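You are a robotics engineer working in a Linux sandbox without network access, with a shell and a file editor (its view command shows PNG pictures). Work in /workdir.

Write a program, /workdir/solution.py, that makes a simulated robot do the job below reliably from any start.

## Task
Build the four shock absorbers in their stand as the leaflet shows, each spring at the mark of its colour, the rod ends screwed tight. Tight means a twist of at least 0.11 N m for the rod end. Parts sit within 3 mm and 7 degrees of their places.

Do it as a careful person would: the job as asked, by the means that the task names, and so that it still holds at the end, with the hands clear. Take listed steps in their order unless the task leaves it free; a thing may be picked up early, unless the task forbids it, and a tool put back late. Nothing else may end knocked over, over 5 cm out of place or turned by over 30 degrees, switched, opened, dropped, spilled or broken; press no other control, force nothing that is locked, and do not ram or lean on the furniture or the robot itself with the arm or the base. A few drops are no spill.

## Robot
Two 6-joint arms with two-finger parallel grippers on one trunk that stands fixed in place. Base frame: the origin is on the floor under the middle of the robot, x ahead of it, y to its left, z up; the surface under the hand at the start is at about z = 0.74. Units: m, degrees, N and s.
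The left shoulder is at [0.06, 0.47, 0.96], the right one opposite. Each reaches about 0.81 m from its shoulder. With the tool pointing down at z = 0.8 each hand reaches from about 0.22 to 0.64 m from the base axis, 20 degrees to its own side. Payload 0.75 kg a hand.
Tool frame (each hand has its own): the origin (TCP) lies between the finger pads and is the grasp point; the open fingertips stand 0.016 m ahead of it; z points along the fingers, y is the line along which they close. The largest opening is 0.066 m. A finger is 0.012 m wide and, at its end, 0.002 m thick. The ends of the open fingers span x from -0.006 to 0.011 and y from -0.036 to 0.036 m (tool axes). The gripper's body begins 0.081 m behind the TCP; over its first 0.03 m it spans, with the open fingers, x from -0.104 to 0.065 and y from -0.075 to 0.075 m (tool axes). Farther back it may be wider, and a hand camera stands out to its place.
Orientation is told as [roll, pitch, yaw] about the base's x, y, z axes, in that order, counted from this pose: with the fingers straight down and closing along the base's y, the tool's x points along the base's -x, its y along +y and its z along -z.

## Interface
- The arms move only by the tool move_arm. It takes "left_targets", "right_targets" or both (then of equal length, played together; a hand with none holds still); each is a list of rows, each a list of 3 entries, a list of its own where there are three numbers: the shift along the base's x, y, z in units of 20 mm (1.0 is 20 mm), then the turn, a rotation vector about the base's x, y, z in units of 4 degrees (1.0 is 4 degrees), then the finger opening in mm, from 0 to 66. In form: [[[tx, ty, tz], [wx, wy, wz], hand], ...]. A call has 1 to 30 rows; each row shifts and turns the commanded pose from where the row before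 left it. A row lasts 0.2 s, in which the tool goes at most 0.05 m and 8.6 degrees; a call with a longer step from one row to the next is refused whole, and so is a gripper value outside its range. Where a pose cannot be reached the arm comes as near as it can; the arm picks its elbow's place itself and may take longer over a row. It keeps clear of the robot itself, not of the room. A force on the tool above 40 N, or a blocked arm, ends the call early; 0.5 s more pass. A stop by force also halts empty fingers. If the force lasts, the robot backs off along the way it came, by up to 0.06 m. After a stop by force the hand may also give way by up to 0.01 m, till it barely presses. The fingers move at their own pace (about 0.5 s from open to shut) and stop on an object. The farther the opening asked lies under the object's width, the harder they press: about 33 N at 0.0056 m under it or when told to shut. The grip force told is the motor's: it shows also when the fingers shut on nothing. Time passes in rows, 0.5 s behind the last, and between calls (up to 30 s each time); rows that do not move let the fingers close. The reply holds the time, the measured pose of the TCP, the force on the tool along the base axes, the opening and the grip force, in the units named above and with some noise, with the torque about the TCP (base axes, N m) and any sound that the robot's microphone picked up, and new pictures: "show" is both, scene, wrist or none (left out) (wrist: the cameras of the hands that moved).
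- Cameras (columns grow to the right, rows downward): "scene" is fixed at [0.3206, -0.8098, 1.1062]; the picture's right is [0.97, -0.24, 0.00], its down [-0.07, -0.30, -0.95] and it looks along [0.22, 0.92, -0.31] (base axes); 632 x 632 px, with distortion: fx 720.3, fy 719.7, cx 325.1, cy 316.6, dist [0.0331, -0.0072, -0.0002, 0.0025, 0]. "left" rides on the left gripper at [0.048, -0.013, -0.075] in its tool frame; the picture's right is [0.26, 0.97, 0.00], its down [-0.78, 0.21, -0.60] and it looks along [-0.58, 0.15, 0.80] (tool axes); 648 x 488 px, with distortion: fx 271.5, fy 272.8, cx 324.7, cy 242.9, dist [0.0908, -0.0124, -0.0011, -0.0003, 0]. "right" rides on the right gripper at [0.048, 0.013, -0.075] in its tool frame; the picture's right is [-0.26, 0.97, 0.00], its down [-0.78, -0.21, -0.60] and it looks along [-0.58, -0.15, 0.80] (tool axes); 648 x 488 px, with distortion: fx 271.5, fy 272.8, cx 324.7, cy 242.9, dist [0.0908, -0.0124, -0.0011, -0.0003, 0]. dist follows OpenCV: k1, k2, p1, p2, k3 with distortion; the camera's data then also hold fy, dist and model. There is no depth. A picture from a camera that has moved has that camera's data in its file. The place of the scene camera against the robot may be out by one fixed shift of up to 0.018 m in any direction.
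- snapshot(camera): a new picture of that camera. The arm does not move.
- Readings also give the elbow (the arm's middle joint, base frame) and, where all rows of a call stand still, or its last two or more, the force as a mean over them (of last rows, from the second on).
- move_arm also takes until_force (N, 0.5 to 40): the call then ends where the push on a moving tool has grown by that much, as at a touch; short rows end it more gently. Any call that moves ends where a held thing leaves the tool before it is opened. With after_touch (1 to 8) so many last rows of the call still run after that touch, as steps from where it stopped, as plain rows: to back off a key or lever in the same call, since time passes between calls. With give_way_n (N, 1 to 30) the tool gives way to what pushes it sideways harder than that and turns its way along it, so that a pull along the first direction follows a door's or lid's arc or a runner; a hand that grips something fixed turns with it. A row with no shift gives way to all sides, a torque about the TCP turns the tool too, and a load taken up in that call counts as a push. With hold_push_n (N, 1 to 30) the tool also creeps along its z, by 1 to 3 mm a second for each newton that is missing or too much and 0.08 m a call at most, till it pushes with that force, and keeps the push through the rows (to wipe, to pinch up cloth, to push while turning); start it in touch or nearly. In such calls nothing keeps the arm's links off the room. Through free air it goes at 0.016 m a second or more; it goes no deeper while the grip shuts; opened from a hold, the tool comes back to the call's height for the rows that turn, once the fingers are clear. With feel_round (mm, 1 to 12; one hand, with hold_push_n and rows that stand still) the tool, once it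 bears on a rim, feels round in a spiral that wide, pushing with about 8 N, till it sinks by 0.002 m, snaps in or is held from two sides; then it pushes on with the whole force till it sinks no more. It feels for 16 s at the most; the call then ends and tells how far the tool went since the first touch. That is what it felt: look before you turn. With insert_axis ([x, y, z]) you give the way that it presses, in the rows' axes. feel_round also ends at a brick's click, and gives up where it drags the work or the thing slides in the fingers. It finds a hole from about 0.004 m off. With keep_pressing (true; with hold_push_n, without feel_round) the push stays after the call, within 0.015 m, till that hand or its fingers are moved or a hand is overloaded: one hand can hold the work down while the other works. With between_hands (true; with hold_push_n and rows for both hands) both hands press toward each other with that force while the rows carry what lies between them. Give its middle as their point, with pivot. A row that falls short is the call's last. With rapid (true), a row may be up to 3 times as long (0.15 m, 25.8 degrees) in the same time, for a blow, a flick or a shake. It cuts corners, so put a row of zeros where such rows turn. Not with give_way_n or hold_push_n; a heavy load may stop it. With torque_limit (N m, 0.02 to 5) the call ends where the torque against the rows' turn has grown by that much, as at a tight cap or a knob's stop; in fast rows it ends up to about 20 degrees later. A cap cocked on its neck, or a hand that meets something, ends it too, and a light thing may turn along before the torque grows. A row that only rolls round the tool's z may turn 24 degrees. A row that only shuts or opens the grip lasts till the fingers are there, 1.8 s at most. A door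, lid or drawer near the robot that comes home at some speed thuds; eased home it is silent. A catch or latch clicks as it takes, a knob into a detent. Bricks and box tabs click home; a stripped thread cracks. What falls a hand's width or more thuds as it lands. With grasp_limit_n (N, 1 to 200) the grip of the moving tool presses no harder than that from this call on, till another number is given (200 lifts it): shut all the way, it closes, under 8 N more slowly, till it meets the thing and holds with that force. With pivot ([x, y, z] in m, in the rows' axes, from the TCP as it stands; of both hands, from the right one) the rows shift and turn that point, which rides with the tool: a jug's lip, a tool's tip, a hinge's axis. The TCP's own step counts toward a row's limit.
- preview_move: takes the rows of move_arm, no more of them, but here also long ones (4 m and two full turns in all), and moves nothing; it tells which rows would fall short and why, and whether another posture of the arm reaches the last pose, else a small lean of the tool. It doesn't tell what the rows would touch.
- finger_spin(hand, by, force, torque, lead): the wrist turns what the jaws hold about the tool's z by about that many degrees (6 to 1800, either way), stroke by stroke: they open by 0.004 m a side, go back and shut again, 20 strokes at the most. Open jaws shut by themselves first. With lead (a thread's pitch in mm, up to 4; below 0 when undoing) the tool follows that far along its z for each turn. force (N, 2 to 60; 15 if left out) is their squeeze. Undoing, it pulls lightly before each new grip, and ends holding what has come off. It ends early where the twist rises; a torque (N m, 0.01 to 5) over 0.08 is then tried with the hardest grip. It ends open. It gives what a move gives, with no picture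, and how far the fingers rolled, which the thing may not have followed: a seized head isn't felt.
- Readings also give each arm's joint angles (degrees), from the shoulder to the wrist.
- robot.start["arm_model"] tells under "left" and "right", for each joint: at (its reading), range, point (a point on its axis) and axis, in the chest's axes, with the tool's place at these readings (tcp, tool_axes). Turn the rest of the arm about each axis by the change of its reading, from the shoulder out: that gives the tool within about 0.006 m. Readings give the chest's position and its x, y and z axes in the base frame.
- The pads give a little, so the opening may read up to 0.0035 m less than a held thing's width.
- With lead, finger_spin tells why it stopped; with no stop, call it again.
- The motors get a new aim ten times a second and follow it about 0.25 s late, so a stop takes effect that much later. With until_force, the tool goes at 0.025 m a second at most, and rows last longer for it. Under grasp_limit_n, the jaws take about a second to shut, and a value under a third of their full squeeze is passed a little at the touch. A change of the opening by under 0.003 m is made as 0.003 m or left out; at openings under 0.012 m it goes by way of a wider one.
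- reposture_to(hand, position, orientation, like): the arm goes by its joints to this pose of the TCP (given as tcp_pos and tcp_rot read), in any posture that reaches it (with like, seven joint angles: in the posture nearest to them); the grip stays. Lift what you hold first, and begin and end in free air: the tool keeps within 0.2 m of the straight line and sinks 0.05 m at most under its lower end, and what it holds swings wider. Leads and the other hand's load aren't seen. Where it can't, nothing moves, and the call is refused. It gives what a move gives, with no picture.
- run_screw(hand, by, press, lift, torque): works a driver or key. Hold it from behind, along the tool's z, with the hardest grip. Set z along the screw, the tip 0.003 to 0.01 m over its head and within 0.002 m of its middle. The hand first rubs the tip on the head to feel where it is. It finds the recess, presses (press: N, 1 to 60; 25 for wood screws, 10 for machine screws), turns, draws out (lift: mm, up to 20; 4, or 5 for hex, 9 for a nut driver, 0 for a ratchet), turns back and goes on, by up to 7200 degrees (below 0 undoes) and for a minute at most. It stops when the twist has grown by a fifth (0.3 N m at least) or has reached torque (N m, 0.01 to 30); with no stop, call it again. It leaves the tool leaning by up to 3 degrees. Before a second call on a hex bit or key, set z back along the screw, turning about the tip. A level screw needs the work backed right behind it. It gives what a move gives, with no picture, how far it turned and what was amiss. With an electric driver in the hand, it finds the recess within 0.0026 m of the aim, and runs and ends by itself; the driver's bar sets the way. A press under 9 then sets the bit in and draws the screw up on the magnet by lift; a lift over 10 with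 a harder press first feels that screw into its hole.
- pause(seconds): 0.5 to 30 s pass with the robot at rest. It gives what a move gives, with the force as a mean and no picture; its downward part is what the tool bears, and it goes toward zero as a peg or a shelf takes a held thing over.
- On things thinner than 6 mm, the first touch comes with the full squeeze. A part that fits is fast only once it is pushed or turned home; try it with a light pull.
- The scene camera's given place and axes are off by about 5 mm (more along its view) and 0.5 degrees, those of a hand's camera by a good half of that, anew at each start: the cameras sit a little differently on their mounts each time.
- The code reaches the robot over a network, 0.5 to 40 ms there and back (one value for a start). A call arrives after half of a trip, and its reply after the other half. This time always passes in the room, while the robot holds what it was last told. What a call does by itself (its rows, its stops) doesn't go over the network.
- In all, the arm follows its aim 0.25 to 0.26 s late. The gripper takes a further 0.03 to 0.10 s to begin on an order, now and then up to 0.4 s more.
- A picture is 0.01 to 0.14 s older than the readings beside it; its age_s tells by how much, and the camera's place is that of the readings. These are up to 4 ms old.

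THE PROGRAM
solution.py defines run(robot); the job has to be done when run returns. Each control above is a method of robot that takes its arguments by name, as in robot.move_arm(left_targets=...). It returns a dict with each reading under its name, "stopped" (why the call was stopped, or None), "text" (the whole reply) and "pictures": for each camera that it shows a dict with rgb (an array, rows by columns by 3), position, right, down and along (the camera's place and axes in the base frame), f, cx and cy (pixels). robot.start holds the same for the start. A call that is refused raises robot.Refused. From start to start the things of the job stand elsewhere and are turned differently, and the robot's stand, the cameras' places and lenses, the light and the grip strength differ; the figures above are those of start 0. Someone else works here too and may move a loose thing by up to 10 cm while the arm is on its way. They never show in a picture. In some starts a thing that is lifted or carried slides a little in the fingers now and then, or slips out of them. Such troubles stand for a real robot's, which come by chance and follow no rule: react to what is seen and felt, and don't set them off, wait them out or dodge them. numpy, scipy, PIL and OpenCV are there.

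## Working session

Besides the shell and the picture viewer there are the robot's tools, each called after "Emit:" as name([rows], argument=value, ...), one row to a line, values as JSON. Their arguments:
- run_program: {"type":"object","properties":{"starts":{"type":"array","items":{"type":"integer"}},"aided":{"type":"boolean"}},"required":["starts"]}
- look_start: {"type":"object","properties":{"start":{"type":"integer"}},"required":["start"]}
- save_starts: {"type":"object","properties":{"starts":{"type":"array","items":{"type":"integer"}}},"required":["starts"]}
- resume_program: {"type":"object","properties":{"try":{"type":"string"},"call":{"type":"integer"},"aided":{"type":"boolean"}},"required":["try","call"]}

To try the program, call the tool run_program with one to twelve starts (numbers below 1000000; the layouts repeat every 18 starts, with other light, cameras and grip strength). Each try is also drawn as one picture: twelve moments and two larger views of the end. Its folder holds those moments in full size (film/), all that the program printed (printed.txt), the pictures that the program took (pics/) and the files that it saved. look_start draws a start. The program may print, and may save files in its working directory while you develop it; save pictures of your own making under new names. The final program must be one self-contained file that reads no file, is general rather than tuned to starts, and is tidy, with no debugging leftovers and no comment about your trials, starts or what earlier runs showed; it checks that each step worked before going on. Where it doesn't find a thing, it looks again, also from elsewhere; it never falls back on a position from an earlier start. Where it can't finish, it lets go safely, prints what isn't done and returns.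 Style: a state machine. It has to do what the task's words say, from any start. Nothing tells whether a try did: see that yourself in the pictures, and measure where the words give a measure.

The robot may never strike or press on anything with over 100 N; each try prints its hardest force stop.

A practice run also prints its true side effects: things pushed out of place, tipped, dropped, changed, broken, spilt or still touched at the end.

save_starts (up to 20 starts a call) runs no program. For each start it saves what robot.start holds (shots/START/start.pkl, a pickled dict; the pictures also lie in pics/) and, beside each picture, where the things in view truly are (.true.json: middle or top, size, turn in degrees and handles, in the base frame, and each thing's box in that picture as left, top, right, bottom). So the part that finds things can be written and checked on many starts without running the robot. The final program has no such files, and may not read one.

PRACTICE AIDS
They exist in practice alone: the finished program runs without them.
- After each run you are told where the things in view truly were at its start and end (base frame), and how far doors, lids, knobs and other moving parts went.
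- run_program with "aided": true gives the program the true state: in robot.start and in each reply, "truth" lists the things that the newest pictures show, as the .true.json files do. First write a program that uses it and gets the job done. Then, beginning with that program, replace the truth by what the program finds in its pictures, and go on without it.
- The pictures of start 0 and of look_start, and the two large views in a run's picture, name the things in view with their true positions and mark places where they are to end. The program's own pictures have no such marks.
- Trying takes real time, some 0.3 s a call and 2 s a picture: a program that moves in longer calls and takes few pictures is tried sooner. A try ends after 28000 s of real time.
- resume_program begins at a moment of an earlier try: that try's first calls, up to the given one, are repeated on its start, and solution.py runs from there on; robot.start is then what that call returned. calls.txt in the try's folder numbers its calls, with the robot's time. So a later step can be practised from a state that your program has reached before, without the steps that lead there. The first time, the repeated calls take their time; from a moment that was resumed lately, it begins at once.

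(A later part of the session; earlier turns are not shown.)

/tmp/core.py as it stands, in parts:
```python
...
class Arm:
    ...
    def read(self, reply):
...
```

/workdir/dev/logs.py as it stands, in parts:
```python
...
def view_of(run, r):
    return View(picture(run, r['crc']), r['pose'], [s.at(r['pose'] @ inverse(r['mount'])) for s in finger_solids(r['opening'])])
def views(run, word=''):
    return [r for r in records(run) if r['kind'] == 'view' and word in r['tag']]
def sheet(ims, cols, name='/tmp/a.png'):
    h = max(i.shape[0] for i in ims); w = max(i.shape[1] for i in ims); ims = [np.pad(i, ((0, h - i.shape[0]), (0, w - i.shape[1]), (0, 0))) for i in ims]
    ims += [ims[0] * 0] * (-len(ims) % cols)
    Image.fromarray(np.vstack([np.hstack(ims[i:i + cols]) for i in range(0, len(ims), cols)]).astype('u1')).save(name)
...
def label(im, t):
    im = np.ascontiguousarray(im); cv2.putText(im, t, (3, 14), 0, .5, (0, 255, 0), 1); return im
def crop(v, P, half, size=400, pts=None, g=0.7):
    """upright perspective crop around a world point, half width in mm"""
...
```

```bash
cd /workdir && cat src/60_plan.py src/65_moves.py && cat dev/logs.py dev/fake.py dev/harness.py
```

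```text
# ---------------------------------------------------------------- planning

PARKED = np.array([-10.0, 0, 95, 0, 80, 0])
BODY_MARGIN = 5.0
AMPLE = 20.0
OVER_PARTS = 72.0
TURNS = np.arange(0, 360, 7.5)
NO_BALLS = np.zeros((0, 4))


def clearance(tools, opening, balls, load=NO_BALLS, tip_allowance=0.0):
    """Room to spare for the hand, and for balls that ride with it, at each of the tool poses."""
    shape = tools.shape[:-2]
    tools = tools.reshape(-1, 4, 4)
    bodies = [(solid, 0.0) for solid in finger_solids(opening)] + [(solid, BODY_MARGIN) for solid in HAND_BODY]
    room = np.full(len(tools), AMPLE)
    backward = inverse(tools)
    for solid, margin in bodies:
        corners = carry(tools, solid.corners)
        above = corners[..., 2] - ground_at(corners, 3)
        above = np.where((solid.corners[:, 2] > 0) & (above > 0), above + tip_allowance, above)
        before = np.minimum(LEAFLET.distance(corners), TOY.distance(corners))
        room = np.minimum(room, np.minimum(above, before).min(-1) - margin)
        low, high = corners.min(1) - AMPLE - margin, corners.max(1) + AMPLE + margin
        which, ball = np.nonzero((balls[:, 2] + balls[:, 3] > low[:, 2:]) & (room > 0)[:, None])
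        near = np.maximum(low[which] - balls[ball, :3], balls[ball, :3] - high[which]).max(1) < balls[ball, 3]
        which, ball = which[near], ball[near]
        local = carry(backward[which], balls[ball, None, :3])[:, 0]
        np.minimum.at(room, which, solid.distance(local) - balls[ball, 3] - margin)
    for point, radius in zip(load[:, :3], load[:, 3]):
        places = carry(tools, point[None])
        room = np.minimum.reduce([room, (length(places - balls[:, :3]) - balls[:, 3]).min(1) - radius,
                                  (places[..., 2] - ground_at(places))[:, 0] - radius])
    return room.reshape(shape)


def joint_comfort(joints):
    """Zero for a posture well inside the arm's range, rising toward its ends, infinite outside."""
    inside = np.minimum(joints - JOINT_LOW, JOINT_HIGH - joints)
    cost = (np.clip(1 - inside / [20, 8, 22, 20, 12, 15], 0, 1) ** 2 * [1, 2, 4, 1, 3, 1]).sum(-1)
    return np.where((inside > [0, 0.5, 3, 3, 2, 3]).all(-1), cost, np.inf)


def rate_poses(arm, tools, rises, opening, balls):
    """Cost of tool poses that are approached from straight above; infinite where that can't be done."""
    stack = np.array([raised(tools, rise) for rise in rises])
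    joints = arm.model.joints(stack)
    cost = joint_comfort(joints).max(0)
    cost[(abs(np.diff(joints, axis=0)) > 45).any((0, -1)) | (tools[..., 2, 2] > -0.15)] = np.inf
    room = np.full(cost.shape, AMPLE)
    for poses, postures in zip(stack, joints):
        usable = np.isfinite(cost) & (room > 0.5)
        room[usable] = np.minimum.reduce([room[usable], clearance(poses[usable], opening, balls, tip_allowance=AMPLE),
                                          arm.trunk_room(postures[usable]) + 2])
    return cost + np.where(room > 0.5, 6 * np.exp(-np.maximum(room, 0) / 4), np.inf)


def climb(arm, joints, balls, load):
    """Joint path straight up from a posture, till the hand and its load would pass over the parts round about."""
    tool = arm.model.tool(joints)
    lowest = balls_at(tool, np.vstack([load, [(4, 0, FINGER_TIP, 5)]])) @ [0, 0, 1, -1]
    near = length(balls[:, :2] - carry(tool, PAD_POINT)[:2]) < 30
    level = (balls[near] @ [0, 0, 1, 1] + 5).max(initial=OVER_PARTS)
    path = arm.model.joints(np.array([raised(tool, rise) for rise in np.arange(0, max(level - lowest.min(), 1), 4)]))
    fine = arm.can_reach(path) & (abs(np.diff(path, axis=0, prepend=path[:1])).max(1) < 15)
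    return np.vstack([joints, path[1:][np.logical_and.accumulate(fine[1:])]])


def route(arm, start, goal, balls, load):
    """Joint path between postures, arched high enough to pass over everything; None if there is none."""
    time = np.linspace(0, 1, 49)[:, None]
    arch = np.sin(np.pi / 2 * np.clip(np.minimum(time, 1 - time) / 0.35, 0, 1))
    best = (-np.inf, None)
    for lift, fold in ((0, 0), (4, 0), (9, 0), (15, 0), (14, 14), (23, 0), (25, 20), (34, 0), (40, 25)):
        share = time ** 2 * (3 - 2 * time) if lift else time
        path = start + share * (goal - start) + arch * [0, -lift, fold, 0, 0, 0]
        room = np.minimum(clearance(arm.model.tool(path), max(arm.opening, arm.asked), balls, load), arm.trunk_room(path) + 12)
        ramps = [min(end, 10) - 1.5 + np.cumsum(np.r_[0, length(np.diff(links(arm.sign, way)[3][:, :3, 3], axis=0))]) / 6
                 for end, way in ((room[0], path), (room[-1], path[::-1]))]
        spare = (room - np.minimum(np.minimum(ramps[0], ramps[1][::-1]), 16)).min()
        if spare >= 0:
            return path
        if room.min() > 0 and spare > best[0]:
            best = (spare, path)
    return best[1]


CELLS = box_corners(np.arange(-220, 181, 20), np.arange(-590, 591, 20), [5])
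CELLS = CELLS[np.all([solid.distance(CELLS) > 8 for solid in (STAND_PLATE, TOY, LEAFLET)], 0)]


def overlooks(arm, scenery):
    """Postures with the camera above the bench, the camera's place in each, and how well it sees each cell."""
    eyes = box_corners(np.arange(-170, 111, 70), arm.sign * np.arange(75, -500, -60), [245])
    turned = np.concatenate([hanging(arm.sign * heading, tilt, np.arange(-90, 91, 45))
                             for heading, tilt in ((40, 0), (40, 18), (0, 22), (80, 22), (40, 36))])
    tools = np.tile(turned, (len(eyes), 1, 1, 1))
    tools[..., :3, 3] = eyes[:, None] - turned[:, :3, :3] @ arm.mount[:3, 3]
    joints = arm.model.joints(tools)
    which, turn = np.nonzero(joint_comfort(joints) < 1)
    ticks = np.linspace(-1.2, 1.2, 97)
    ways = box_corners(ticks, ticks, [1])
    free = (abs(ways[:, :2]) < [1.02, 0.78]).all(1)
    for solid in finger_solids(WIDEST):
        free &= ~solid.hides(arm.mount[:3, 3], carry(arm.mount, 300 * ways), 5)
    local = carry(inverse(tools[which, turn] @ arm.mount), CELLS)
    index = np.clip((local[..., :2] / np.maximum(local[..., 2:], 1) + 1.2) * 40 + 0.5, 0, 96).astype(int)
    quality = np.array([np.clip((58 - angle_between(eye - CELLS, UP)) / 16, 0, 1)
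                        * ~np.any([solid.hides(eye, CELLS, 5) for solid in scenery], 0) for eye in eyes])
    return joints[which, turn], eyes[which], quality[which] * free.reshape(97, 97)[index[..., 0], index[..., 1]]


def row_view(arm):
    """The posture in which the camera sees the row of shock absorbers side by side, over the fingers."""
    tool = hanging(arm.sign * 15, 12)
    tool[:3, 3] = (-145, -arm.sign * 40, 190) - tool[:3, :3] @ arm.mount[:3, 3]
    return arm.model.joints(tool)


def plan_views(arms, wanted, least, balls, scenery, used):
    """Arms and postures that see the cells as often as wanted, and how often they do.

    A view has to add least cells; used holds the camera's places so far, which are not taken twice.
    """
    options = [overlooks(arm, scenery) for arm in arms]
    owners = [arm for arm, option in zip(arms, options) for _ in option[0]]
    postures, eyes, quality = (np.concatenate(column) for column in zip(*options))
    usable = np.array([tuple(eye) not in used for eye in eyes])
    chosen, seen = [], np.zeros(len(CELLS))
    while True:
        gain = np.minimum(quality, np.maximum(wanted - seen, 0)).sum(1) * usable
        best = np.argmax(gain * (1 - abs(postures[:, 5]) / 900))
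        if gain[best] < least:
            break
        arm, usable[best] = owners[best], False
        if min(clearance(arm.model.tool(postures[best]), WIDEST, balls), arm.trunk_room(postures[best]) + 8) > 15:
            chosen.append(best)
            seen += quality[best]
            usable &= (eyes != eyes[best]).any(1)
            used.add(tuple(eyes[best]))
    views = []
    for arm in sorted(arms, key=lambda arm: -abs(arm.joints - PARKED).max()):
        own, last = [index for index in chosen if owners[index] is arm], arm.joints
        while own:
            nearest = min(own, key=lambda index: abs(postures[index] - last).max())
            own.remove(nearest)
            last = postures[nearest]
            views.append((arm, last))
    return views, seen


# ---------------------------------------------------------------- moves of parts

HOVER = 35.0
ENTRY_ROOM = 9.0
PICK_RISES = (0, 15, HOVER)
PICK_GAPS = ((16.0, 0.0), (8.0, 2.5))
RELEASE_GAP = 9.0
REGRASP = 4.0
SPOTS = box_corners(np.arange(-160, 121, 10), np.arange(-270, 271, 10), [0])
BETWEEN_ARMS = (-90, 0, 0)
OUT_OF_THE_WAY = ((-70, 230, 0), (-30, -210, 0))


def free_spots(balls, near, count):
    """Places on the board, well apart and near a point, with room to set a part down."""
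    spots = SPOTS[length(SPOTS - near) < 125]
    room = (length(spots[:, None, :2] - balls[:, :2]) - balls[:, 3]).min(1)
    chosen = []
    for index in np.argsort(0.15 * length(spots - near) - np.minimum(room, 55)):
        if room[index] > 26 and all(length(spots[index] - spot) > 45 for spot in chosen):
            chosen.append(spots[index])
    return chosen[:count]


def poor_sight(arm, tools, kind):
    """Cost of the camera's line of sight: a damper is best measured from the side, the others from above."""
    sight = carry(tools, [PAD_POINT]) - carry(tools, [arm.mount[:3, 3]])
    slope = angle_between(sight[..., 0, :], -UP)
    return np.maximum(75 - slope, 0) / 5 if kind is DAMPER else np.minimum(slope / 45, 1.5) ** 2


class Stop:
    """Poses in which a part may be left, and what it costs to go on from each; rest is None in the stand."""

    def __init__(self, poses, rises, rest=None, onward=0.0):
        self.poses, self.rises, self.rest, self.onward = poses, rises, rest, np.full(len(poses), onward)

    def rate(self, arm, kind, holds, balls):
        """Cost of reaching each pose with each hold."""
        tools = self.poses[:, None] @ holds
        cost = rate_poses(arm, tools, self.rises, kind.width + RELEASE_GAP, balls)
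        return cost if self.rest else cost + poor_sight(arm, tools, kind)


def slot_stop(kind, slot):
    turns = np.array([0.0, 180]) if kind is DAMPER else TURNS
    top = BLOCK_TOP if kind is DAMPER else SHOCK_TOP
    return Stop(shift(0, slot, kind.seat) @ rz(turns), np.linspace(0, top + ENTRY_ROOM - kind.seat, 4))


def bench_stops(rests, spots, onward):
    return [Stop(shift(*spot) @ rz(TURNS[::2]) @ rest.pose, PICK_RISES, rest, onward) for rest in rests for spot in spots]


def with_regrasps(arms, kind, last, rests, balls, penalty):
    """The stop in the stand, and stops on the board valued by the best way on from them."""
    stops = bench_stops(rests, free_spots(balls, BETWEEN_ARMS, 4), np.inf)
    holds = np.concatenate([rest.holds for rest in rests])
    owners = [rest for rest in rests for _ in rest.holds]
    tables = [[stop.rate(arm, kind, holds, balls) for stop in [last] + stops] for arm in arms]
    for _ in rests:
        onwards = [np.min([(cost + stop.onward[:, None]).min(0) for cost, stop in zip(table, [last] + stops)], 0)
                   for table in tables]
        for index, stop in enumerate(stops, 1):
            own = [owner is stop.rest for owner in owners]
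            best = np.min([(table[index] + onward)[:, own].min(1) for table, onward in zip(tables, onwards)], 0)
            best = np.full(len(best), best.min()) if stop.rest.round else np.maximum.reduce(
                [best, np.minimum(np.roll(best, 1), best + 2), np.minimum(np.roll(best, -1), best + 2)])
            stop.onward = best + penalty + (0 if stop.rest.standing else 2)
    return [last] + [stop for stop in stops if np.isfinite(stop.onward).any()]


class Move:
    """An arm takes a part by a grasp and leaves it in a goal pose at one of the stops.

    The hold is the tool's pose in the part's frame.
    """

    def __init__(self, cost, arm=None, part=None, stops=(), grasp=None, hold=None, opening=None, stop=None, goal=None):
        self.cost, self.arm, self.part, self.stops = cost, arm, part, stops
        self.grasp, self.hold, self.opening, self.stop, self.goal = grasp, hold, opening, stop, goal


def departure(keep, tools):
    """Cost of giving up a planned tool pose for these."""
    return 0 if keep is None else np.minimum(length(gap(keep, tools)[..., 3:]) / 5, 3)


def best_stops(arm, kind, holds, stops, balls, keep=None):
    """For each hold the least cost of leaving the part somewhere, with the stop and the pose."""
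    costs = np.concatenate([stop.rate(arm, kind, holds, balls) + stop.onward[:, None]
                            + departure(keep, stop.poses[:, None] @ holds) for stop in stops])
    choices = [(stop, pose) for stop in stops for pose in stop.poses]
    return costs.min(0), [choices[index] for index in costs.argmin(0)]


def pick_costs(arm, part, grasps, balls):
    return np.array([rate_poses(arm, grasps, PICK_RISES, part.kind.width + room, balls) + extra
                     for room, extra in PICK_GAPS]) + 8 * abs(grasps[..., 2, 1])


def best_move(arms, part, stops, balls, keep=None):
    """The cheapest move of a resting part to one of the stops; a grasp like the one to keep is favoured."""
    best = Move(np.inf)
    for arm, side in itertools.product(arms, part.sides):
        grasps = side.grasps(TURNS)
        costs = pick_costs(arm, part, grasps, balls) + departure(keep, grasps)
        usable = np.nonzero(np.isfinite(costs).any((0, 1)))[0]
        if not len(usable) or not stops:
            continue
        holds = inverse(side.pose) @ grasps[0, usable]
        onward, choices = best_stops(arm, part.kind, holds, stops, balls)
        costs = costs[..., usable] + onward
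        room, turn, lean = np.unravel_index(np.argmin(costs), costs.shape)
        if costs.min() < best.cost:
            best = Move(costs.min(), arm, part, stops, grasps[turn, usable[lean]], holds[lean],
                        part.kind.width + PICK_GAPS[room][0], *choices[lean])
    return best


def ease_of_taking(arms, part, balls):
    return min(pick_costs(arm, part, side.grasps(TURNS[::2]), balls).min() for arm in arms for side in part.sides)


def next_move(arms, parts, slot, obstacles, penalty):
    """The best move that brings one of the parts into the slot, or on its way there."""
    kind = parts[0].kind
    last = slot_stop(kind, slot)
    penalty += 20 * (kind is DAMPER)
    for rests in ([], kind.rests[:1], kind.rests)[:len(kind.rests) + 1]:
        stops = with_regrasps(arms, kind, last, rests, obstacles(), penalty) if rests else [last]
        move = min((best_move(arms, part, stops, obstacles(part)) for part in parts), key=lambda move: move.cost)
        if move.cost < penalty + (14 if rests else 2):
            break
    return move


def move_aside(arms, part, obstacles, keep_free=NO_BALLS):
    """The best move that leaves a part out of the way and within easy reach, upright if it can be."""
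    balls = np.vstack([obstacles(part), keep_free])
    spots = [spot for near in OUT_OF_THE_WAY for spot in free_spots(balls, near, 3)]
    stops = bench_stops(part.kind.rests[:1], spots, 0.0) + bench_stops([part.rest], spots, REGRASP)
    return best_move(arms, part, stops, obstacles(part))

import glob, pickle, zlib, json, os, sys
import numpy as np
from PIL import Image
exec(open('/workdir/dev/core_loader.py').read())
def records(run):
    f = open(run + '/log.pkl', 'rb'); o = []
    while True:
        try: o.append(pickle.load(f))
        except Exception: return o
_idx = {}
def picture(run, crc):
    if run not in _idx:
        c = run + '/crc.json'
        if not os.path.exists(c):
            json.dump({zlib.crc32(np.array(Image.open(p).convert('RGB')).tobytes()): p for p in glob.glob(run + '/pics/*.png')}, open(c, 'w'))
        _idx[run] = json.load(open(c))
    p = _idx[run][str(crc)]; d = json.load(open(p[:-3] + 'json')); d['rgb'] = np.array(Image.open(p).convert('RGB')); return d
def view_of(run, r):
    return View(picture(run, r['crc']), r['pose'], [s.at(r['pose'] @ inverse(r['mount'])) for s in finger_solids(r['opening'])])
def views(run, word=''):
    return [r for r in records(run) if r['kind'] == 'view' and word in r['tag']]
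def sheet(ims, cols, name='/tmp/a.png'):
    h = max(i.shape[0] for i in ims); w = max(i.shape[1] for i in ims); ims = [np.pad(i, ((0, h - i.shape[0]), (0, w - i.shape[1]), (0, 0))) for i in ims]
    ims += [ims[0] * 0] * (-len(ims) % cols)
    Image.fromarray(np.vstack([np.hstack(ims[i:i + cols]) for i in range(0, len(ims), cols)]).astype('u1')).save(name)
def bright(rgb, g=0.7): return (255 * (np.clip(rgb, 0, 255) / 255.) ** g).astype('u1')
def label(im, t):
    im = np.ascontiguousarray(im); cv2.putText(im, t, (3, 14), 0, .5, (0, 255, 0), 1); return im
def crop(v, P, half, size=400, pts=None, g=0.7):
    """upright perspective crop around a world point, half width in mm"""
    P = np.array(P, float); f = unit(P - v.eye); a = unit(np.cross(f, UP)); b = np.cross(f, a); t = np.linspace(-half, half, size)
    uv = v.project(P + a * t[None, :, None] + b * t[:, None, None]).astype('f4')
    im = bright(cv2.remap(v.rgb, uv[..., 0], uv[..., 1], cv2.INTER_CUBIC), g)
    for Q, col in pts or []:
        if not len(Q): continue
        d = np.atleast_2d(Q) - v.eye; d = d / (d @ f)[:, None] * length(P - v.eye)
        for x, y in zip(d @ a, d @ b): cv2.circle(im, (int(round((x + half) / 2 / half * (size - 1) * 16)), int(round((y + half) / 2 / half * (size - 1) * 16))), 14, col, -1, cv2.LINE_AA, 4)
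    return im
def flat(v, T, half, z0, z1, res=0.1, g=0.7, grid=5):
    """picture laid on the plane through a part's axis that faces the camera"""
    e = carry(inverse(T), v.eye); a = unit(np.array([-e[1], e[0], 0])); u = np.arange(-half, half, res); w = np.arange(z1, z0, -res)
    uv = v.project(carry(T, (a * u[None, :, None] + UP * w[:, None, None]).reshape(-1, 3))).reshape(len(w), len(u), 2).astype('f4')
    im = bright(cv2.remap(v.rgb, uv[..., 0], uv[..., 1], cv2.INTER_CUBIC), g)
    for k in range(int(np.ceil(z0 / grid)) * grid, int(z1), grid):
        y = int(round((z1 - k) / res)); im[y - 1:y, ::4] = (0, 255, 0); cv2.putText(im, str(k), (0, y - 2), 0, .4, (0, 255, 0))
    for k in range(-int(half // grid) * grid, int(half), grid): im[::4, int(round((k + half) / res))] = (0, 255, 0)
    return im
def replay(run, n0, n1):
    """joint commands (integrated from the rows) and readings between two calls, from the checkpoint at n0"""
    import types
    G = globals()
    if 'restore' not in G:
        src = open('/workdir/dev/common.py').read() + open('/workdir/dev/harness.py').read() + open('/workdir/dev/common.py').read(); exec(src[src.index('def restore'):].split('_view = Arm.view')[0], G)
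    for k, v in G.items():
        if isinstance(v, type): setattr(sys.modules['sol'], k, v)
    B, state = restore(None, run + '/ck/%04d.pkl' % n0); out = []; cmd = {a.name: links(a.sign, a.command)[3] for a in B.arms}
    for r in records(run):
        if r['kind'] == 'call' and n0 < r['n'] <= n1 and r['name'] == 'move_arm':
            a = [a for a in B.arms if a.name + '_targets' in r['args']][0]; rows = r['args'][a.name + '_targets']
            for t, w, g in rows: cmd[a.name] = nudged(cmd[a.name], np.r_[np.array(t) * 20, np.array(w) * 4])
            a.read(r['rep']); out.append(dict(n=r['n'], arm=a, q=a.joints.copy(), cmd=joints_for(a.sign, cmd[a.name]), rows=len(rows), grip=g, rep=r['rep'], tool=a.tool))
    return B, out
def plot(series, title='', size=(480, 170), ylim=None, marks=()):
    """series: [(x, y, colour)]"""
    w, h = size; im = np.full((h, w, 3), 255, 'u1'); X = np.concatenate([s[0] for s in series]); Y = np.concatenate([s[1] for s in series])
    x0, x1 = X.min(), X.max() + 1e-9; y0, y1 = ylim or (np.nanmin(Y), np.nanmax(Y) + 1e-9); step = 10 ** np.floor(np.log10((y1 - y0) / 1.5))
    px = lambda x: int(30 + (x - x0) / (x1 - x0) * (w - 35)); py = lambda y: int(h - 5 - (np.clip(y, y0, y1) - y0) / (y1 - y0) * (h - 10))
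    if (y1 - y0) / step > 8: step *= 2
    for y in np.arange(np.ceil(y0 / step) * step, y1, step):
        cv2.line(im, (30, py(y)), (w, py(y)), (0, 0, 0) if abs(y) < 1e-9 else (215, 215, 215)); cv2.putText(im, '%g' % round(y, 6), (0, py(y) + 4), 0, .35, (0, 0, 0))
    for x, t in marks: cv2.putText(im, t, (px(x), h - 2), 0, .3, (0, 120, 0))
    for x, y, c in series:
        for a, b in zip(x, y):
            if np.isfinite(b): cv2.circle(im, (px(a), py(b)), 1, c, -1)
    cv2.putText(im, title, (35, 12), 0, .42, (0, 130, 0)); return im
"""kinematic stand-in for desk checks: python dev/fake.py run ckpt steps"""
import sys, os, json, numpy as np
G = {'__name__': 'solx'}; exec(open('/workdir/solution.py').read(), G); globals().update({k: v for k, v in G.items() if k[:2] != '__'})
class Fake:
    class Refused(Exception): pass
    def __init__(s, B):
        s.q = {a.name: a.joints.copy() for a in B.arms}; s.c = {a.name: links(a.sign, a.command)[3] for a in B.arms}; s.w = {a.name: a.opening for a in B.arms}
        s.clock = 0; s.B = B; s.start = s.reply(); s.fail = {}; s.n = 0
    def reply(s, show=None, stopped=None):
        r = dict(clock=s.clock, stopped=stopped, text='', pictures={})
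        for h, sg in (('left', -1), ('right', 1)):
            T = links(sg, s.q[h])[3]; w = getattr(s.B, 'screwing', None); tq = 0.04 + (0.002 * max(w.turned - 2150, 0) if w else 0)
            r.update({h + '_tcp_pos': T[:3, 3] / 1000, h + '_tcp_rot': Rotation.from_matrix((T @ ry(180))[:3, :3]).as_euler('xyz', degrees=True), h + '_grip_width': s.w[h] / 1000, h + '_moment': -tq * T[:3, 2], h + '_joint angles': np.insert(s.q[h], 2, 0), h + '_gripper_force': 0})
            if show: r['pictures'][h] = dict(rgb=np.full((488, 648, 3), 128, 'u1'), f=271., cx=324., cy=243.)
        return r
    def go(s, h):
        sg = 1 if h == 'right' else -1; c = joints_for(sg, s.c[h]); assert np.isfinite(c).all(); c = c + SAG * weight_levers(sg, c); s.q[h] = np.clip(s.q[h], c - FRICTION, c + FRICTION)
    def move_arm(s, show=None, **k):
        h = 'left' if 'left_targets' in k else 'right'; rows = k[h + '_targets']; assert 1 <= len(rows) <= 30; s.n += 1
        for t, w, g in rows:
            assert length(np.array(t)) * 20 <= 50 and length(np.array(w)) * 4 <= 24 and 0 <= g <= 66 and json.dumps([t, w, g])
            s.c[h] = nudged(s.c[h], np.r_[np.array(t) * 20, np.array(w) * 4]); s.go(h); s.clock += .2
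            s.w[h] = max(g, 11.3 if G['TAG'][0] == 'SCREW' else s.B.move.part.kind.width - .5)
        s.clock += .5; return s.reply(show, s.fail.get(s.n))
    def reposture_to(s, hand, position, orientation, like):
        s.c[hand] = links(1 if hand == 'right' else -1, np.delete(like, 2))[3]; s.go(hand); s.clock += .8; return s.reply()
def fake_run(path, fail={}, prepare=None, stop=''):
    path = os.path.abspath(path); os.makedirs('/tmp/fake', exist_ok=True); os.chdir('/tmp/fake'); G['_register'](); B, state = restore(None, path)
    F = Fake(B); F.fail = fail; real = G['restore']
    def again(spy, p):
        B.robot = spy
        for a in B.arms: a.robot = spy; a.read(F.start)
        B.__dict__.setdefault('screwing', None)
        return B, (prepare(B) if prepare else None) or state
    G.update(restore=again, RESUME=path, STOP_AT=stop); G['run'](F); G['restore'] = real; print(open('trace.txt').read())
if __name__ == '__main__': fake_run(sys.argv[1], eval(sys.argv[2]) if len(sys.argv) > 2 else {})


# ================= development harness (not part of the final program)
import pickle, sys, types, zlib, os, time, traceback
np.set_printoptions(precision=2, suppress=True, linewidth=200)
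def _register():
    m = types.ModuleType('sol'); sys.modules['sol'] = m
    for k, v in list(globals().items()):
        if isinstance(v, (type, types.FunctionType)) and getattr(v, '__module__', '') in (globals().get('__name__', 'builtins'), 'sol', 'builtins') and k[0] != '_':
            try: v.__module__ = 'sol'
            except TypeError: continue
            setattr(m, k, v)
def _slim(rep):
    o = {k: v for k, v in rep.items() if k != 'pictures'}
    o['pictures'] = {h: dict({k: v for k, v in p.items() if k != 'rgb'}, crc=zlib.crc32(np.ascontiguousarray(p['rgb']).tobytes())) for h, p in (rep.get('pictures') or {}).items()}
    return o
class Spy:
    def __init__(s, robot):
        s._r = robot; s.start = robot.start; s.Refused = robot.Refused; s.n = 0; s.last = robot.start; s.f = open('log.pkl', 'wb'); s.truth = robot.start.get('truth')
        s.note('call', name='start', args={}, rep=_slim(robot.start))
    def note(s, kind, **d):
        pickle.dump(dict(d, kind=kind, n=s.n), s.f); s.f.flush()
    def __getattr__(s, name):
        if name.startswith('__'): raise AttributeError(name)
        def f(**k):
            rep = getattr(s._r, name)(**k); s.n += 1
            if 'clock' in rep: s.last = rep
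            if rep.get('truth') is not None: s.truth = rep['truth']
            s.note('call', name=name, args=k, rep=_slim(rep)); return rep
        return f
class _P(pickle.Pickler):
    def persistent_id(s, o):
        if isinstance(o, Spy): return 'robot'
        if isinstance(o, dict) and 'pictures' in o and 'stopped' in o: return 'reply'
        if isinstance(o, View): return 'view'
        if isinstance(o, Kind): return 'kind:' + o.name
        if isinstance(o, State): return 'state:' + o.name
        if isinstance(o, Rest): return [ 'rest:%d:%d' % (i, k.rests.index(o)) for i, k in enumerate(KINDS) if o in k.rests][0]
def checkpoint(spy, state, tag=''):
    os.makedirs('ck', exist_ok=True)
    with open('ck/%04d.pkl' % spy.n, 'wb') as f: _P(f).dump(state)
def restore(spy, path):
    class U(pickle.Unpickler):
        def persistent_load(s, i):
            if i.startswith('kind:'): return [k for k in globals().values() if isinstance(k, Kind) and k.name == i[5:]][0]
            if i.startswith('state:'): return State[i[6:]]
            if i.startswith('rest:'): return KINDS[int(i.split(':')[1])].rests[int(i.split(':')[2])]
            return {'robot': spy, 'reply': spy.start if spy else None, 'view': None}[i]
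    if spy: spy.n = int(os.path.basename(path)[:4])
    return U(open(path, 'rb')).load()
```

```bash
cd /workdir && cp -r src /tmp/src_037 && for r in 036 037; do cat runs/${r}_start*/trace.txt | awk '/^[A-Z]/{st=$1} /^APPROACH/{aside=($0 ~ /->/)} /^  sight/{k=st (aside&&st=="CARRY"?"aside":"") " " ($2=="False"?"F":"ok"); c[k]++} END{for(k in c) printf "%s=%d; ", k, c[k]; print ""}'; done; cat > /tmp/v1.py <<'E'
exec(open('/workdir/dev/logs.py').read())
ims=[]
for s in (0,1,7,13):
    run='/workdir/runs/037_start%d'%s
    R=views(run,'INSPECT')
    for r in (R[0],R[3],R[-1]):
        v=view_of(run,r); ims.append(label(crop(v,(0,0,70),120,420),'%d n%d'%(s,r['n'])))
sheet(ims,3)
E
python /tmp/v1.py; cat src/45_shapes.py src/50_parts.py
```

```text
SCREW ok=62; PICK ok=6; APPROACH ok=6; CARRY ok=59; PICK F=53; FIT ok=8; CHECK ok=52; CARRY F=2; CALIBRATE ok=120; APPROACH F=57; CHECK F=6; 
SCREW ok=14; PICK ok=5; APPROACH ok=5; CARRY ok=61; PICK F=55; SCREW F=2; FIT ok=11; CHECK ok=55; INSPECT ok=69; CALIBRATE ok=120; APPROACH F=57; INSPECT F=2; CHECK F=5; 
# ---------------------------------------------------------------- shapes of parts

EDGE_COLOURS = {"dark": LIGHTER, "blue": (0.8, 0, -0.5), "red": (-0.6, 1, 0), "yellow": (-0.35, -0.35, 1.1)}


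def fill(canvas, corners, tone):
    cv2.fillConvexPoly(canvas, cv2.convexHull(np.int32(corners * 16)), tone, cv2.LINE_8, 4)


def circle_outline(radius, z, count, colour):
    points = ring_points(radius, z, count)
    radial = ring_points(1, 0, count)
    return Outline(points, np.cross(UP, radial), radial, colour)


class Round:
    """A round piece along the z axis of its own pose: painted or bare steel, bored, or with a brass ring."""

    def __init__(self, radius, low, high, pose=np.eye(4), bore=0.0, ring=0.0, painted=True, open_face=None):
        self.radius, self.ends, self.pose, self.bore, self.ring = radius, (low, high), pose, bore, ring
        self.painted, self.open_face, self.backward = painted, open_face, inverse(pose)
        self.middle = carry(pose, (0, 0, (low + high) / 2))
        self.rims = carry(pose, np.vstack([ring_points(r, z, 20) for r in (radius, bore or ring) for z in self.ends]))

    def draw(self, canvas, cells, eye):
        rims = cells(self.rims).astype(np.float32).reshape(4, -1, 2)
        layer = np.zeros(canvas.shape, np.uint8)
        fill(layer, rims[:2].reshape(-1, 2), 1)
        if self.bore:
            area, hole = cv2.intersectConvexConvex(cv2.convexHull(rims[2]), cv2.convexHull(rims[3]))
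            if area > 4:
                fill(layer, hole[:, 0] * 0.9 + hole[:, 0].mean(0) * 0.1, 0)
        canvas[layer > 0] = self.painted
        if self.ring:
            fill(canvas, rims[2 + int(carry(self.backward, eye)[2] > 0)], 0)

    def blocks(self, eye, points):
        """Which lines of sight meet the piece, before the points or behind them."""
        origin = carry(self.backward, eye)
        ways = carry(self.backward, points) - origin
        span = np.sort((np.array(self.ends)[:, None] - origin[2]) / (ways[:, 2] + 1e-9), 0)
        nearest = np.clip(-(ways[:, :2] @ origin[:2]) / (ways[:, :2] ** 2).sum(1), *span)
        radii = length(origin[:2] + np.vstack([span, nearest])[..., None] * ways[:, :2])
        return (radii[2] < self.radius) & (radii.max(0) >= self.bore)

    def edges(self, eye, colour):
        """Edges that may lie on the silhouette, and edges on the face that is toward the eye."""
        eye = carry(self.backward, eye)
        colour = colour if self.painted else ANY
        count = int(self.radius * 4) + 8
        rims = [circle_outline(self.radius, z, count, colour) for z in self.ends]
        outer = rims + [circle_outline(self.bore, z, int(self.bore * 3) + 4, colour) for z in self.ends if self.bore > 3]
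        if length(eye[:2]) > self.radius + 1:
            spread = np.degrees(np.arccos(self.radius / length(eye[:2])))
            for side in (-spread, spread):
                foot = carry(rz(side), unit(eye * [1, 1, 0])) * self.radius
                outer.append(Outline.line(foot + UP * self.ends[0], foot + UP * self.ends[1],
                                          int((self.ends[1] - self.ends[0]) / 1.6), unit(foot), colour))
        inner, near = [], int(eye[2] > np.mean(self.ends))
        if abs(unit(eye - UP * self.ends[near])[2]) > 0.3:
            if self.ring:
                inner.append(circle_outline(self.ring, self.ends[near], 16, (-1, -0.5, 0)))
            if self.open_face == near:
                crease = circle_outline(self.radius, self.ends[near], count, (0, 0, -1))
                inner += [crease[(unit(eye - crease.points) * crease.outward).sum(1) > 0.2],
                          circle_outline(self.bore, self.ends[near], 16, (0, 0, 1))]
        return Outline.join(outer).at(self.pose), [outline.at(self.pose) for outline in inner]


class Body:
    """A shape made of round pieces."""
    faintest = 0.8

    def __init__(self, *pieces):
        self.pieces = pieces
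        painted = np.vstack([piece.rims for piece in pieces if piece.painted])
        self.middle = (painted.min(0) + painted.max(0)) / 2
        self.reach = length(painted - self.middle).max()

    def draw(self, canvas, cells, eye):
        for piece in sorted(self.pieces, key=lambda piece: -length(piece.middle - eye)):
            piece.draw(canvas, cells, eye)

    @staticmethod
    def soften(image):
        return cv2.GaussianBlur(image, (0, 0), 0.8)

    def outline(self, eye, colour):
        outer, inner = zip(*(piece.edges(eye, colour) for piece in self.pieces))
        outer = Outline.join(outer)
        across = unit(np.cross(outer.along, outer.points - eye))
        free = [~np.any([piece.blocks(eye, outer.points + side * across) for piece in self.pieces], 0)
                for side in (0.15, -0.15)]
        outer.outward = across * np.where(free[0], 1, -1)[:, None]
        return Outline.join([outer[free[0] != free[1]]] + sum(inner, []))


class Coil:
    """A helix whose end turns are wound close."""
    faintest = 0.4

    def __init__(self, radius, height, wire, turns, closed):
        angle = np.linspace(0, turns, 60 * turns + 1)
        z = wire / 2 + np.interp(angle, [0, closed, turns - closed, turns],
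                                 [0, closed * wire, height - wire - closed * wire, height - wire])
        self.line = np.c_[radius * np.cos(2 * np.pi * angle), radius * np.sin(2 * np.pi * angle), z]
        self.wire, self.middle = wire, np.array([0, 0, height / 2])
        self.reach = length(self.line - self.middle).max()

    def draw(self, canvas, cells, eye):
        cv2.polylines(canvas, [np.int32(cells(self.line[::3]) * 16)], False, 1.0, 1, cv2.LINE_8, 4)

    @staticmethod
    def soften(image):
        return np.minimum(2.5 * cv2.GaussianBlur(image, (0, 0), 2.0), 1)

    def outline(self, eye, colour):
        """The edges of the wire that have no other turn right beside them."""
        points, along = self.line[::2], unit(np.gradient(self.line, axis=0))[::2]
        across = unit(np.cross(along, points - eye))
        both = Outline.join([Outline(points + side * across * self.wire / 2, along, side * across, colour)
                             for side in (1, -1)])
        wire = self.line - eye
        ways = unit(both.points + 0.7 * both.outward - eye)
        return both[((wire ** 2).sum(1) - (ways @ wire.T) ** 2).min(1) > (self.wire / 2 + 0.45) ** 2]

# ---------------------------------------------------------------- the bench

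BOARD_X, BOARD_Y = (-186.0, 140.0), (-300.0, 300.0)
TABLE_X, TABLE_Y, TABLE_TOP = (-230.0, 230.0), (-600.0, 600.0), -9.0
PEGS = [(65.6, -135.0 - 48 * i) for i in range(4)]
PINS = [(-94.4, -135.0 - 48 * i) for i in range(4)]
RACK_X, RACK_Y, RACK_HEIGHT = (-21.0, 7.5), [135.0 + 48 * i for i in range(4)], 17.0
RACK = box((RACK_X[0] - 3, RACK_X[1] + 3), (RACK_Y[0] - 17, RACK_Y[-1] + 17), (0, 10))
LEAFLET = Solid([(x, y, z) for x, z in ((186, TABLE_TOP), (400, TABLE_TOP), (290, 280)) for y in (-225, 225)])
TOY = box((160, 400), (255, 480), (TABLE_TOP, 120))


def ground_at(points, margin=0.0):
    """Height of the board or the table under the points."""
    x, y = points[..., 0], points[..., 1]
    on_board = (x > BOARD_X[0] - margin) & (x < BOARD_X[1] + margin) & (abs(y) < BOARD_Y[1] + margin)
    return np.where(on_board, 0.0, TABLE_TOP)


def ball_chain(start, end, radius):
    """A rod as a row of balls (x, y, z, radius), which is how obstacles are kept."""
    count = int(length(np.subtract(end, start)) / max(radius, 4)) + 2
    return np.c_[np.linspace(start, end, count), np.full(count, radius)]


def upright_chain(low, high, radius):
    return ball_chain((0, 0, low), (0, 0, high), radius)


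def balls_at(pose, balls):
    return np.c_[carry(pose, balls[:, :3]), balls[:, 3]]


FIXED_BALLS = np.vstack(
    [ball_chain((x, -90, 12), (x, 90, 12), 9.5) for x in (-9, 9)]
    + [ball_chain((x, -98, 1), (x, 98, 1), 7.5) for x in (-35, 35)]
    + [[(x, y, 5.5, 9)] for x, y in PEGS] + [[(x, y, 3, 2)] for x, y in PINS]
    + [ball_chain((x, RACK_Y[0] - 13, 3), (x, RACK_Y[-1] + 13, 3), 5) for x in RACK_X]
    + [[(x, y + side, 12, 2.5)] for x in RACK_X for y in RACK_Y for side in (-11, 11)])


# ---------------------------------------------------------------- kinds of parts

PAD = np.array([(-0.7, 0, FINGER_TIP), (9.5, 0, FINGER_TIP), (15.4, 0, -15), (-11.8, 0, -15)])
TIP_ROOM = 1.0
LEANS = np.array([-54, -47, -40, -33, -26, -18, -10, 0, 10, 18, 26, 33, 40, 47, 54])


def pads_around(tilt, camera_above, dip):
    """Pose of a tilted tool whose pads are centred on the origin and reach that far below it."""
    turned = hanging(0, tilt, 180 * camera_above)
    corners = carry(turned, PAD)
    sides = np.roll(corners, 1, 0) - corners
    level = corners[:, 2].min() + dip
    share = (level - corners[:, 2]) / (sides[:, 2] + 1e-9)
    crossings = (corners[:, 0] + share * sides[:, 0])[(share >= 0) & (share <= 1)]
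    return shift(-crossings.mean(), 0, -level) @ turned


class Rest:
    """A way in which a part lies on a flat top; the headings are those that look different.

    The part is taken at the contact height of its axis, which is lift above the top, with pads that
    reach dip below that and may be banked about the axis. A part that looks alike from all sides may be
    taken from any of them.
    """

    def __init__(self, tilt, lift, contact, dip, headings=(0,), roll=0, banks=(0,)):
        self.lift, self.contact, self.dip, self.headings = lift, contact, dip, headings
        self.standing, self.round = tilt % 180 == 0, len(headings) == 1
        self.pose = shift(0, 0, lift) @ ry(tilt) @ rz(roll) @ shift(0, 0, -contact)
        leans = LEANS[LEANS >= 0] if self.round else LEANS
        self.pads = np.array([rx(bank) @ pads_around(lean, above, dip)
                              for bank in banks for lean in leans for above in (0, 1)])
        self.holds = inverse(self.pose) @ raised(self.pads, lift)


class Kind:
    """A kind of part. Its frame has the origin under its foot and z up, as it stands in the finished job.

    Heights in the stand: seat is where the foot ends, entry where it first meets something narrow.
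    """

    def __init__(self, name, paints, shape, height, width, seat, entry, squeeze, balls, rests, reversible=False):
        self.name, self.paints, self.shape, self.height, self.width = name, paints, shape, height, width
        self.seat, self.entry, self.squeeze = seat, entry, squeeze
        self.balls, self.rests, self.reversible = balls, rests, reversible


def eye_at(height):
    return Round(6, -3.5, 3.5, shift(0, 0, height) @ ry(90), ring=3.5)


DAMPER = Kind(
    "damper", ("blue",),
    Body(eye_at(6), Round(4.5, 9, 12.5), Round(12, 12.5, 22.5), Round(8.65, 22.5, 58, painted=False),
         Round(6.2, 58, 62, painted=False), Round(1.8, 62, 105, painted=False)),
    height=105, width=17.3, seat=9.5, entry=21.0, squeeze=25,
    balls=np.vstack([[(0, 0, 6, 6)], np.c_[ring_points(7, 17.5, 8), np.full(8, 5.6)],
                     upright_chain(27, 54, 9), upright_chain(63, 103, 2)]),
    rests=[Rest(94.8, 10.3, 43, 6, range(0, 360, 15), banks=(0, 8, -8, 16, -16))])
COLLAR = Kind(
    "collar", ("dark",), Body(Round(12, 0, 9, bore=9.5)),
    height=9, width=24.0, seat=32.0, entry=70.0, squeeze=14, balls=np.c_[ring_points(8, 4.5, 8), np.full(8, 5.0)],
    rests=[Rest(0, 5, 5, 4.0), Rest(90, 12, 4.5, 4, range(0, 180, 15))], reversible=True)
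SPRING = Kind(
    "spring", ("red", "yellow"), Coil(10.35, 58, 1.3, 10, 0.93),
    height=58, width=23.0, seat=41.0, entry=70.0, squeeze=12, balls=upright_chain(9, 49, 12.5),
    rests=[Rest(0, 47, 47, 7), Rest(90, 11.5, 42, 6, range(0, 180, 12))], reversible=True)
CUP = Kind(
    "cup", ("blue",), Body(Round(9, 0, 7, bore=2.25, open_face=0), Round(12, 7, 14, bore=2.25, open_face=1)),
    height=14, width=24.0, seat=93.0, entry=115.0, squeeze=16, balls=np.c_[ring_points(6, 8, 8), np.full(8, 6.6)],
    rests=[Rest(0, 10.5, 10.5, 5.5), Rest(62, 12.2, 10.5, 4.5, range(0, 360, 20)), Rest(180, 4.5, 9.5, 3.6)])
ROD_END = Kind(
    "rod end", ("dark",), Body(Round(5, 0, 12.5), eye_at(18)),
    height=24, width=12.0, seat=111.5, entry=115.0, squeeze=20, balls=upright_chain(4, 18, 6),
    rests=[Rest(0, 18, 18, 8, range(0, 180, 30)), Rest(97, 5.5, 7.5, 4.4, range(0, 360, 15)),
           Rest(86.8, 5.4, 7.5, 4.4, range(0, 360, 15), roll=90)])
KINDS = (DAMPER, COLLAR, SPRING, CUP, ROD_END)
SHOCK_TOP = DAMPER.seat + DAMPER.height


def paint_for(kind, slot):
    return kind.paints[0 if slot > 0 else -1]


class Part:
    """A part and its pose; rest tells how it lies on the bench, and is None in the hand or the stand."""

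    def __init__(self, kind, paint, pose, rest=None):
        self.kind, self.paint, self.pose, self.rest = kind, paint, pose, rest
        self.sureness = 1.0

    def at(self, pose):
        return Part(self.kind, self.paint, pose, self.rest)

    @property
    def middle(self):
        return carry(self.pose, self.kind.shape.middle)

    @property
    def tilt(self):
        return angle_between(self.pose[:3, 2], UP)

    @property
    def racked(self):
        """Whether this is a damper in the rack, which holds it level and square with its eye flat."""
        body = carry(self.pose, 45 * UP) * [1, 1, 0]
        return self.kind is DAMPER and RACK.distance(body) < 1 and self.pose[0, 2] > 0.98

    @property
    def balls(self):
        return balls_at(self.pose, self.kind.balls)

    @property
    def solid(self):
        return drum(self.kind.width / 2, 0, self.kind.height, 8).at(self.pose)

    @property
    def sides(self):
        """The part, and the same part seen end for end where either end may become its foot."""
        either = self.kind.reversible and not self.rest.standing
        return [self] + [self.at(self.pose @ shift(0, 0, self.kind.height) @ rx(180))] * either

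    def grasps(self, turns):
        """Tool poses, by turn and lean, that take the resting part with the pads upright and off the ground."""
        rest = self.rest
        contact = carry(self.pose, UP * rest.contact)
        ground = ground_at(contact + ring_points(self.kind.width / 2, 0, 8)).max()
        contact[2] = max(contact[2], ground + rest.dip + TIP_ROOM)
        along = (self.pose @ inverse(rest.pose))[:2, 0] if rest.standing else self.pose[:2, 2]
        heading = np.degrees(np.arctan2(along[1], along[0]))
        return (shift(*contact) @ rz(heading + (turns if rest.round else turns[:1])))[:, None] @ rest.pads
```

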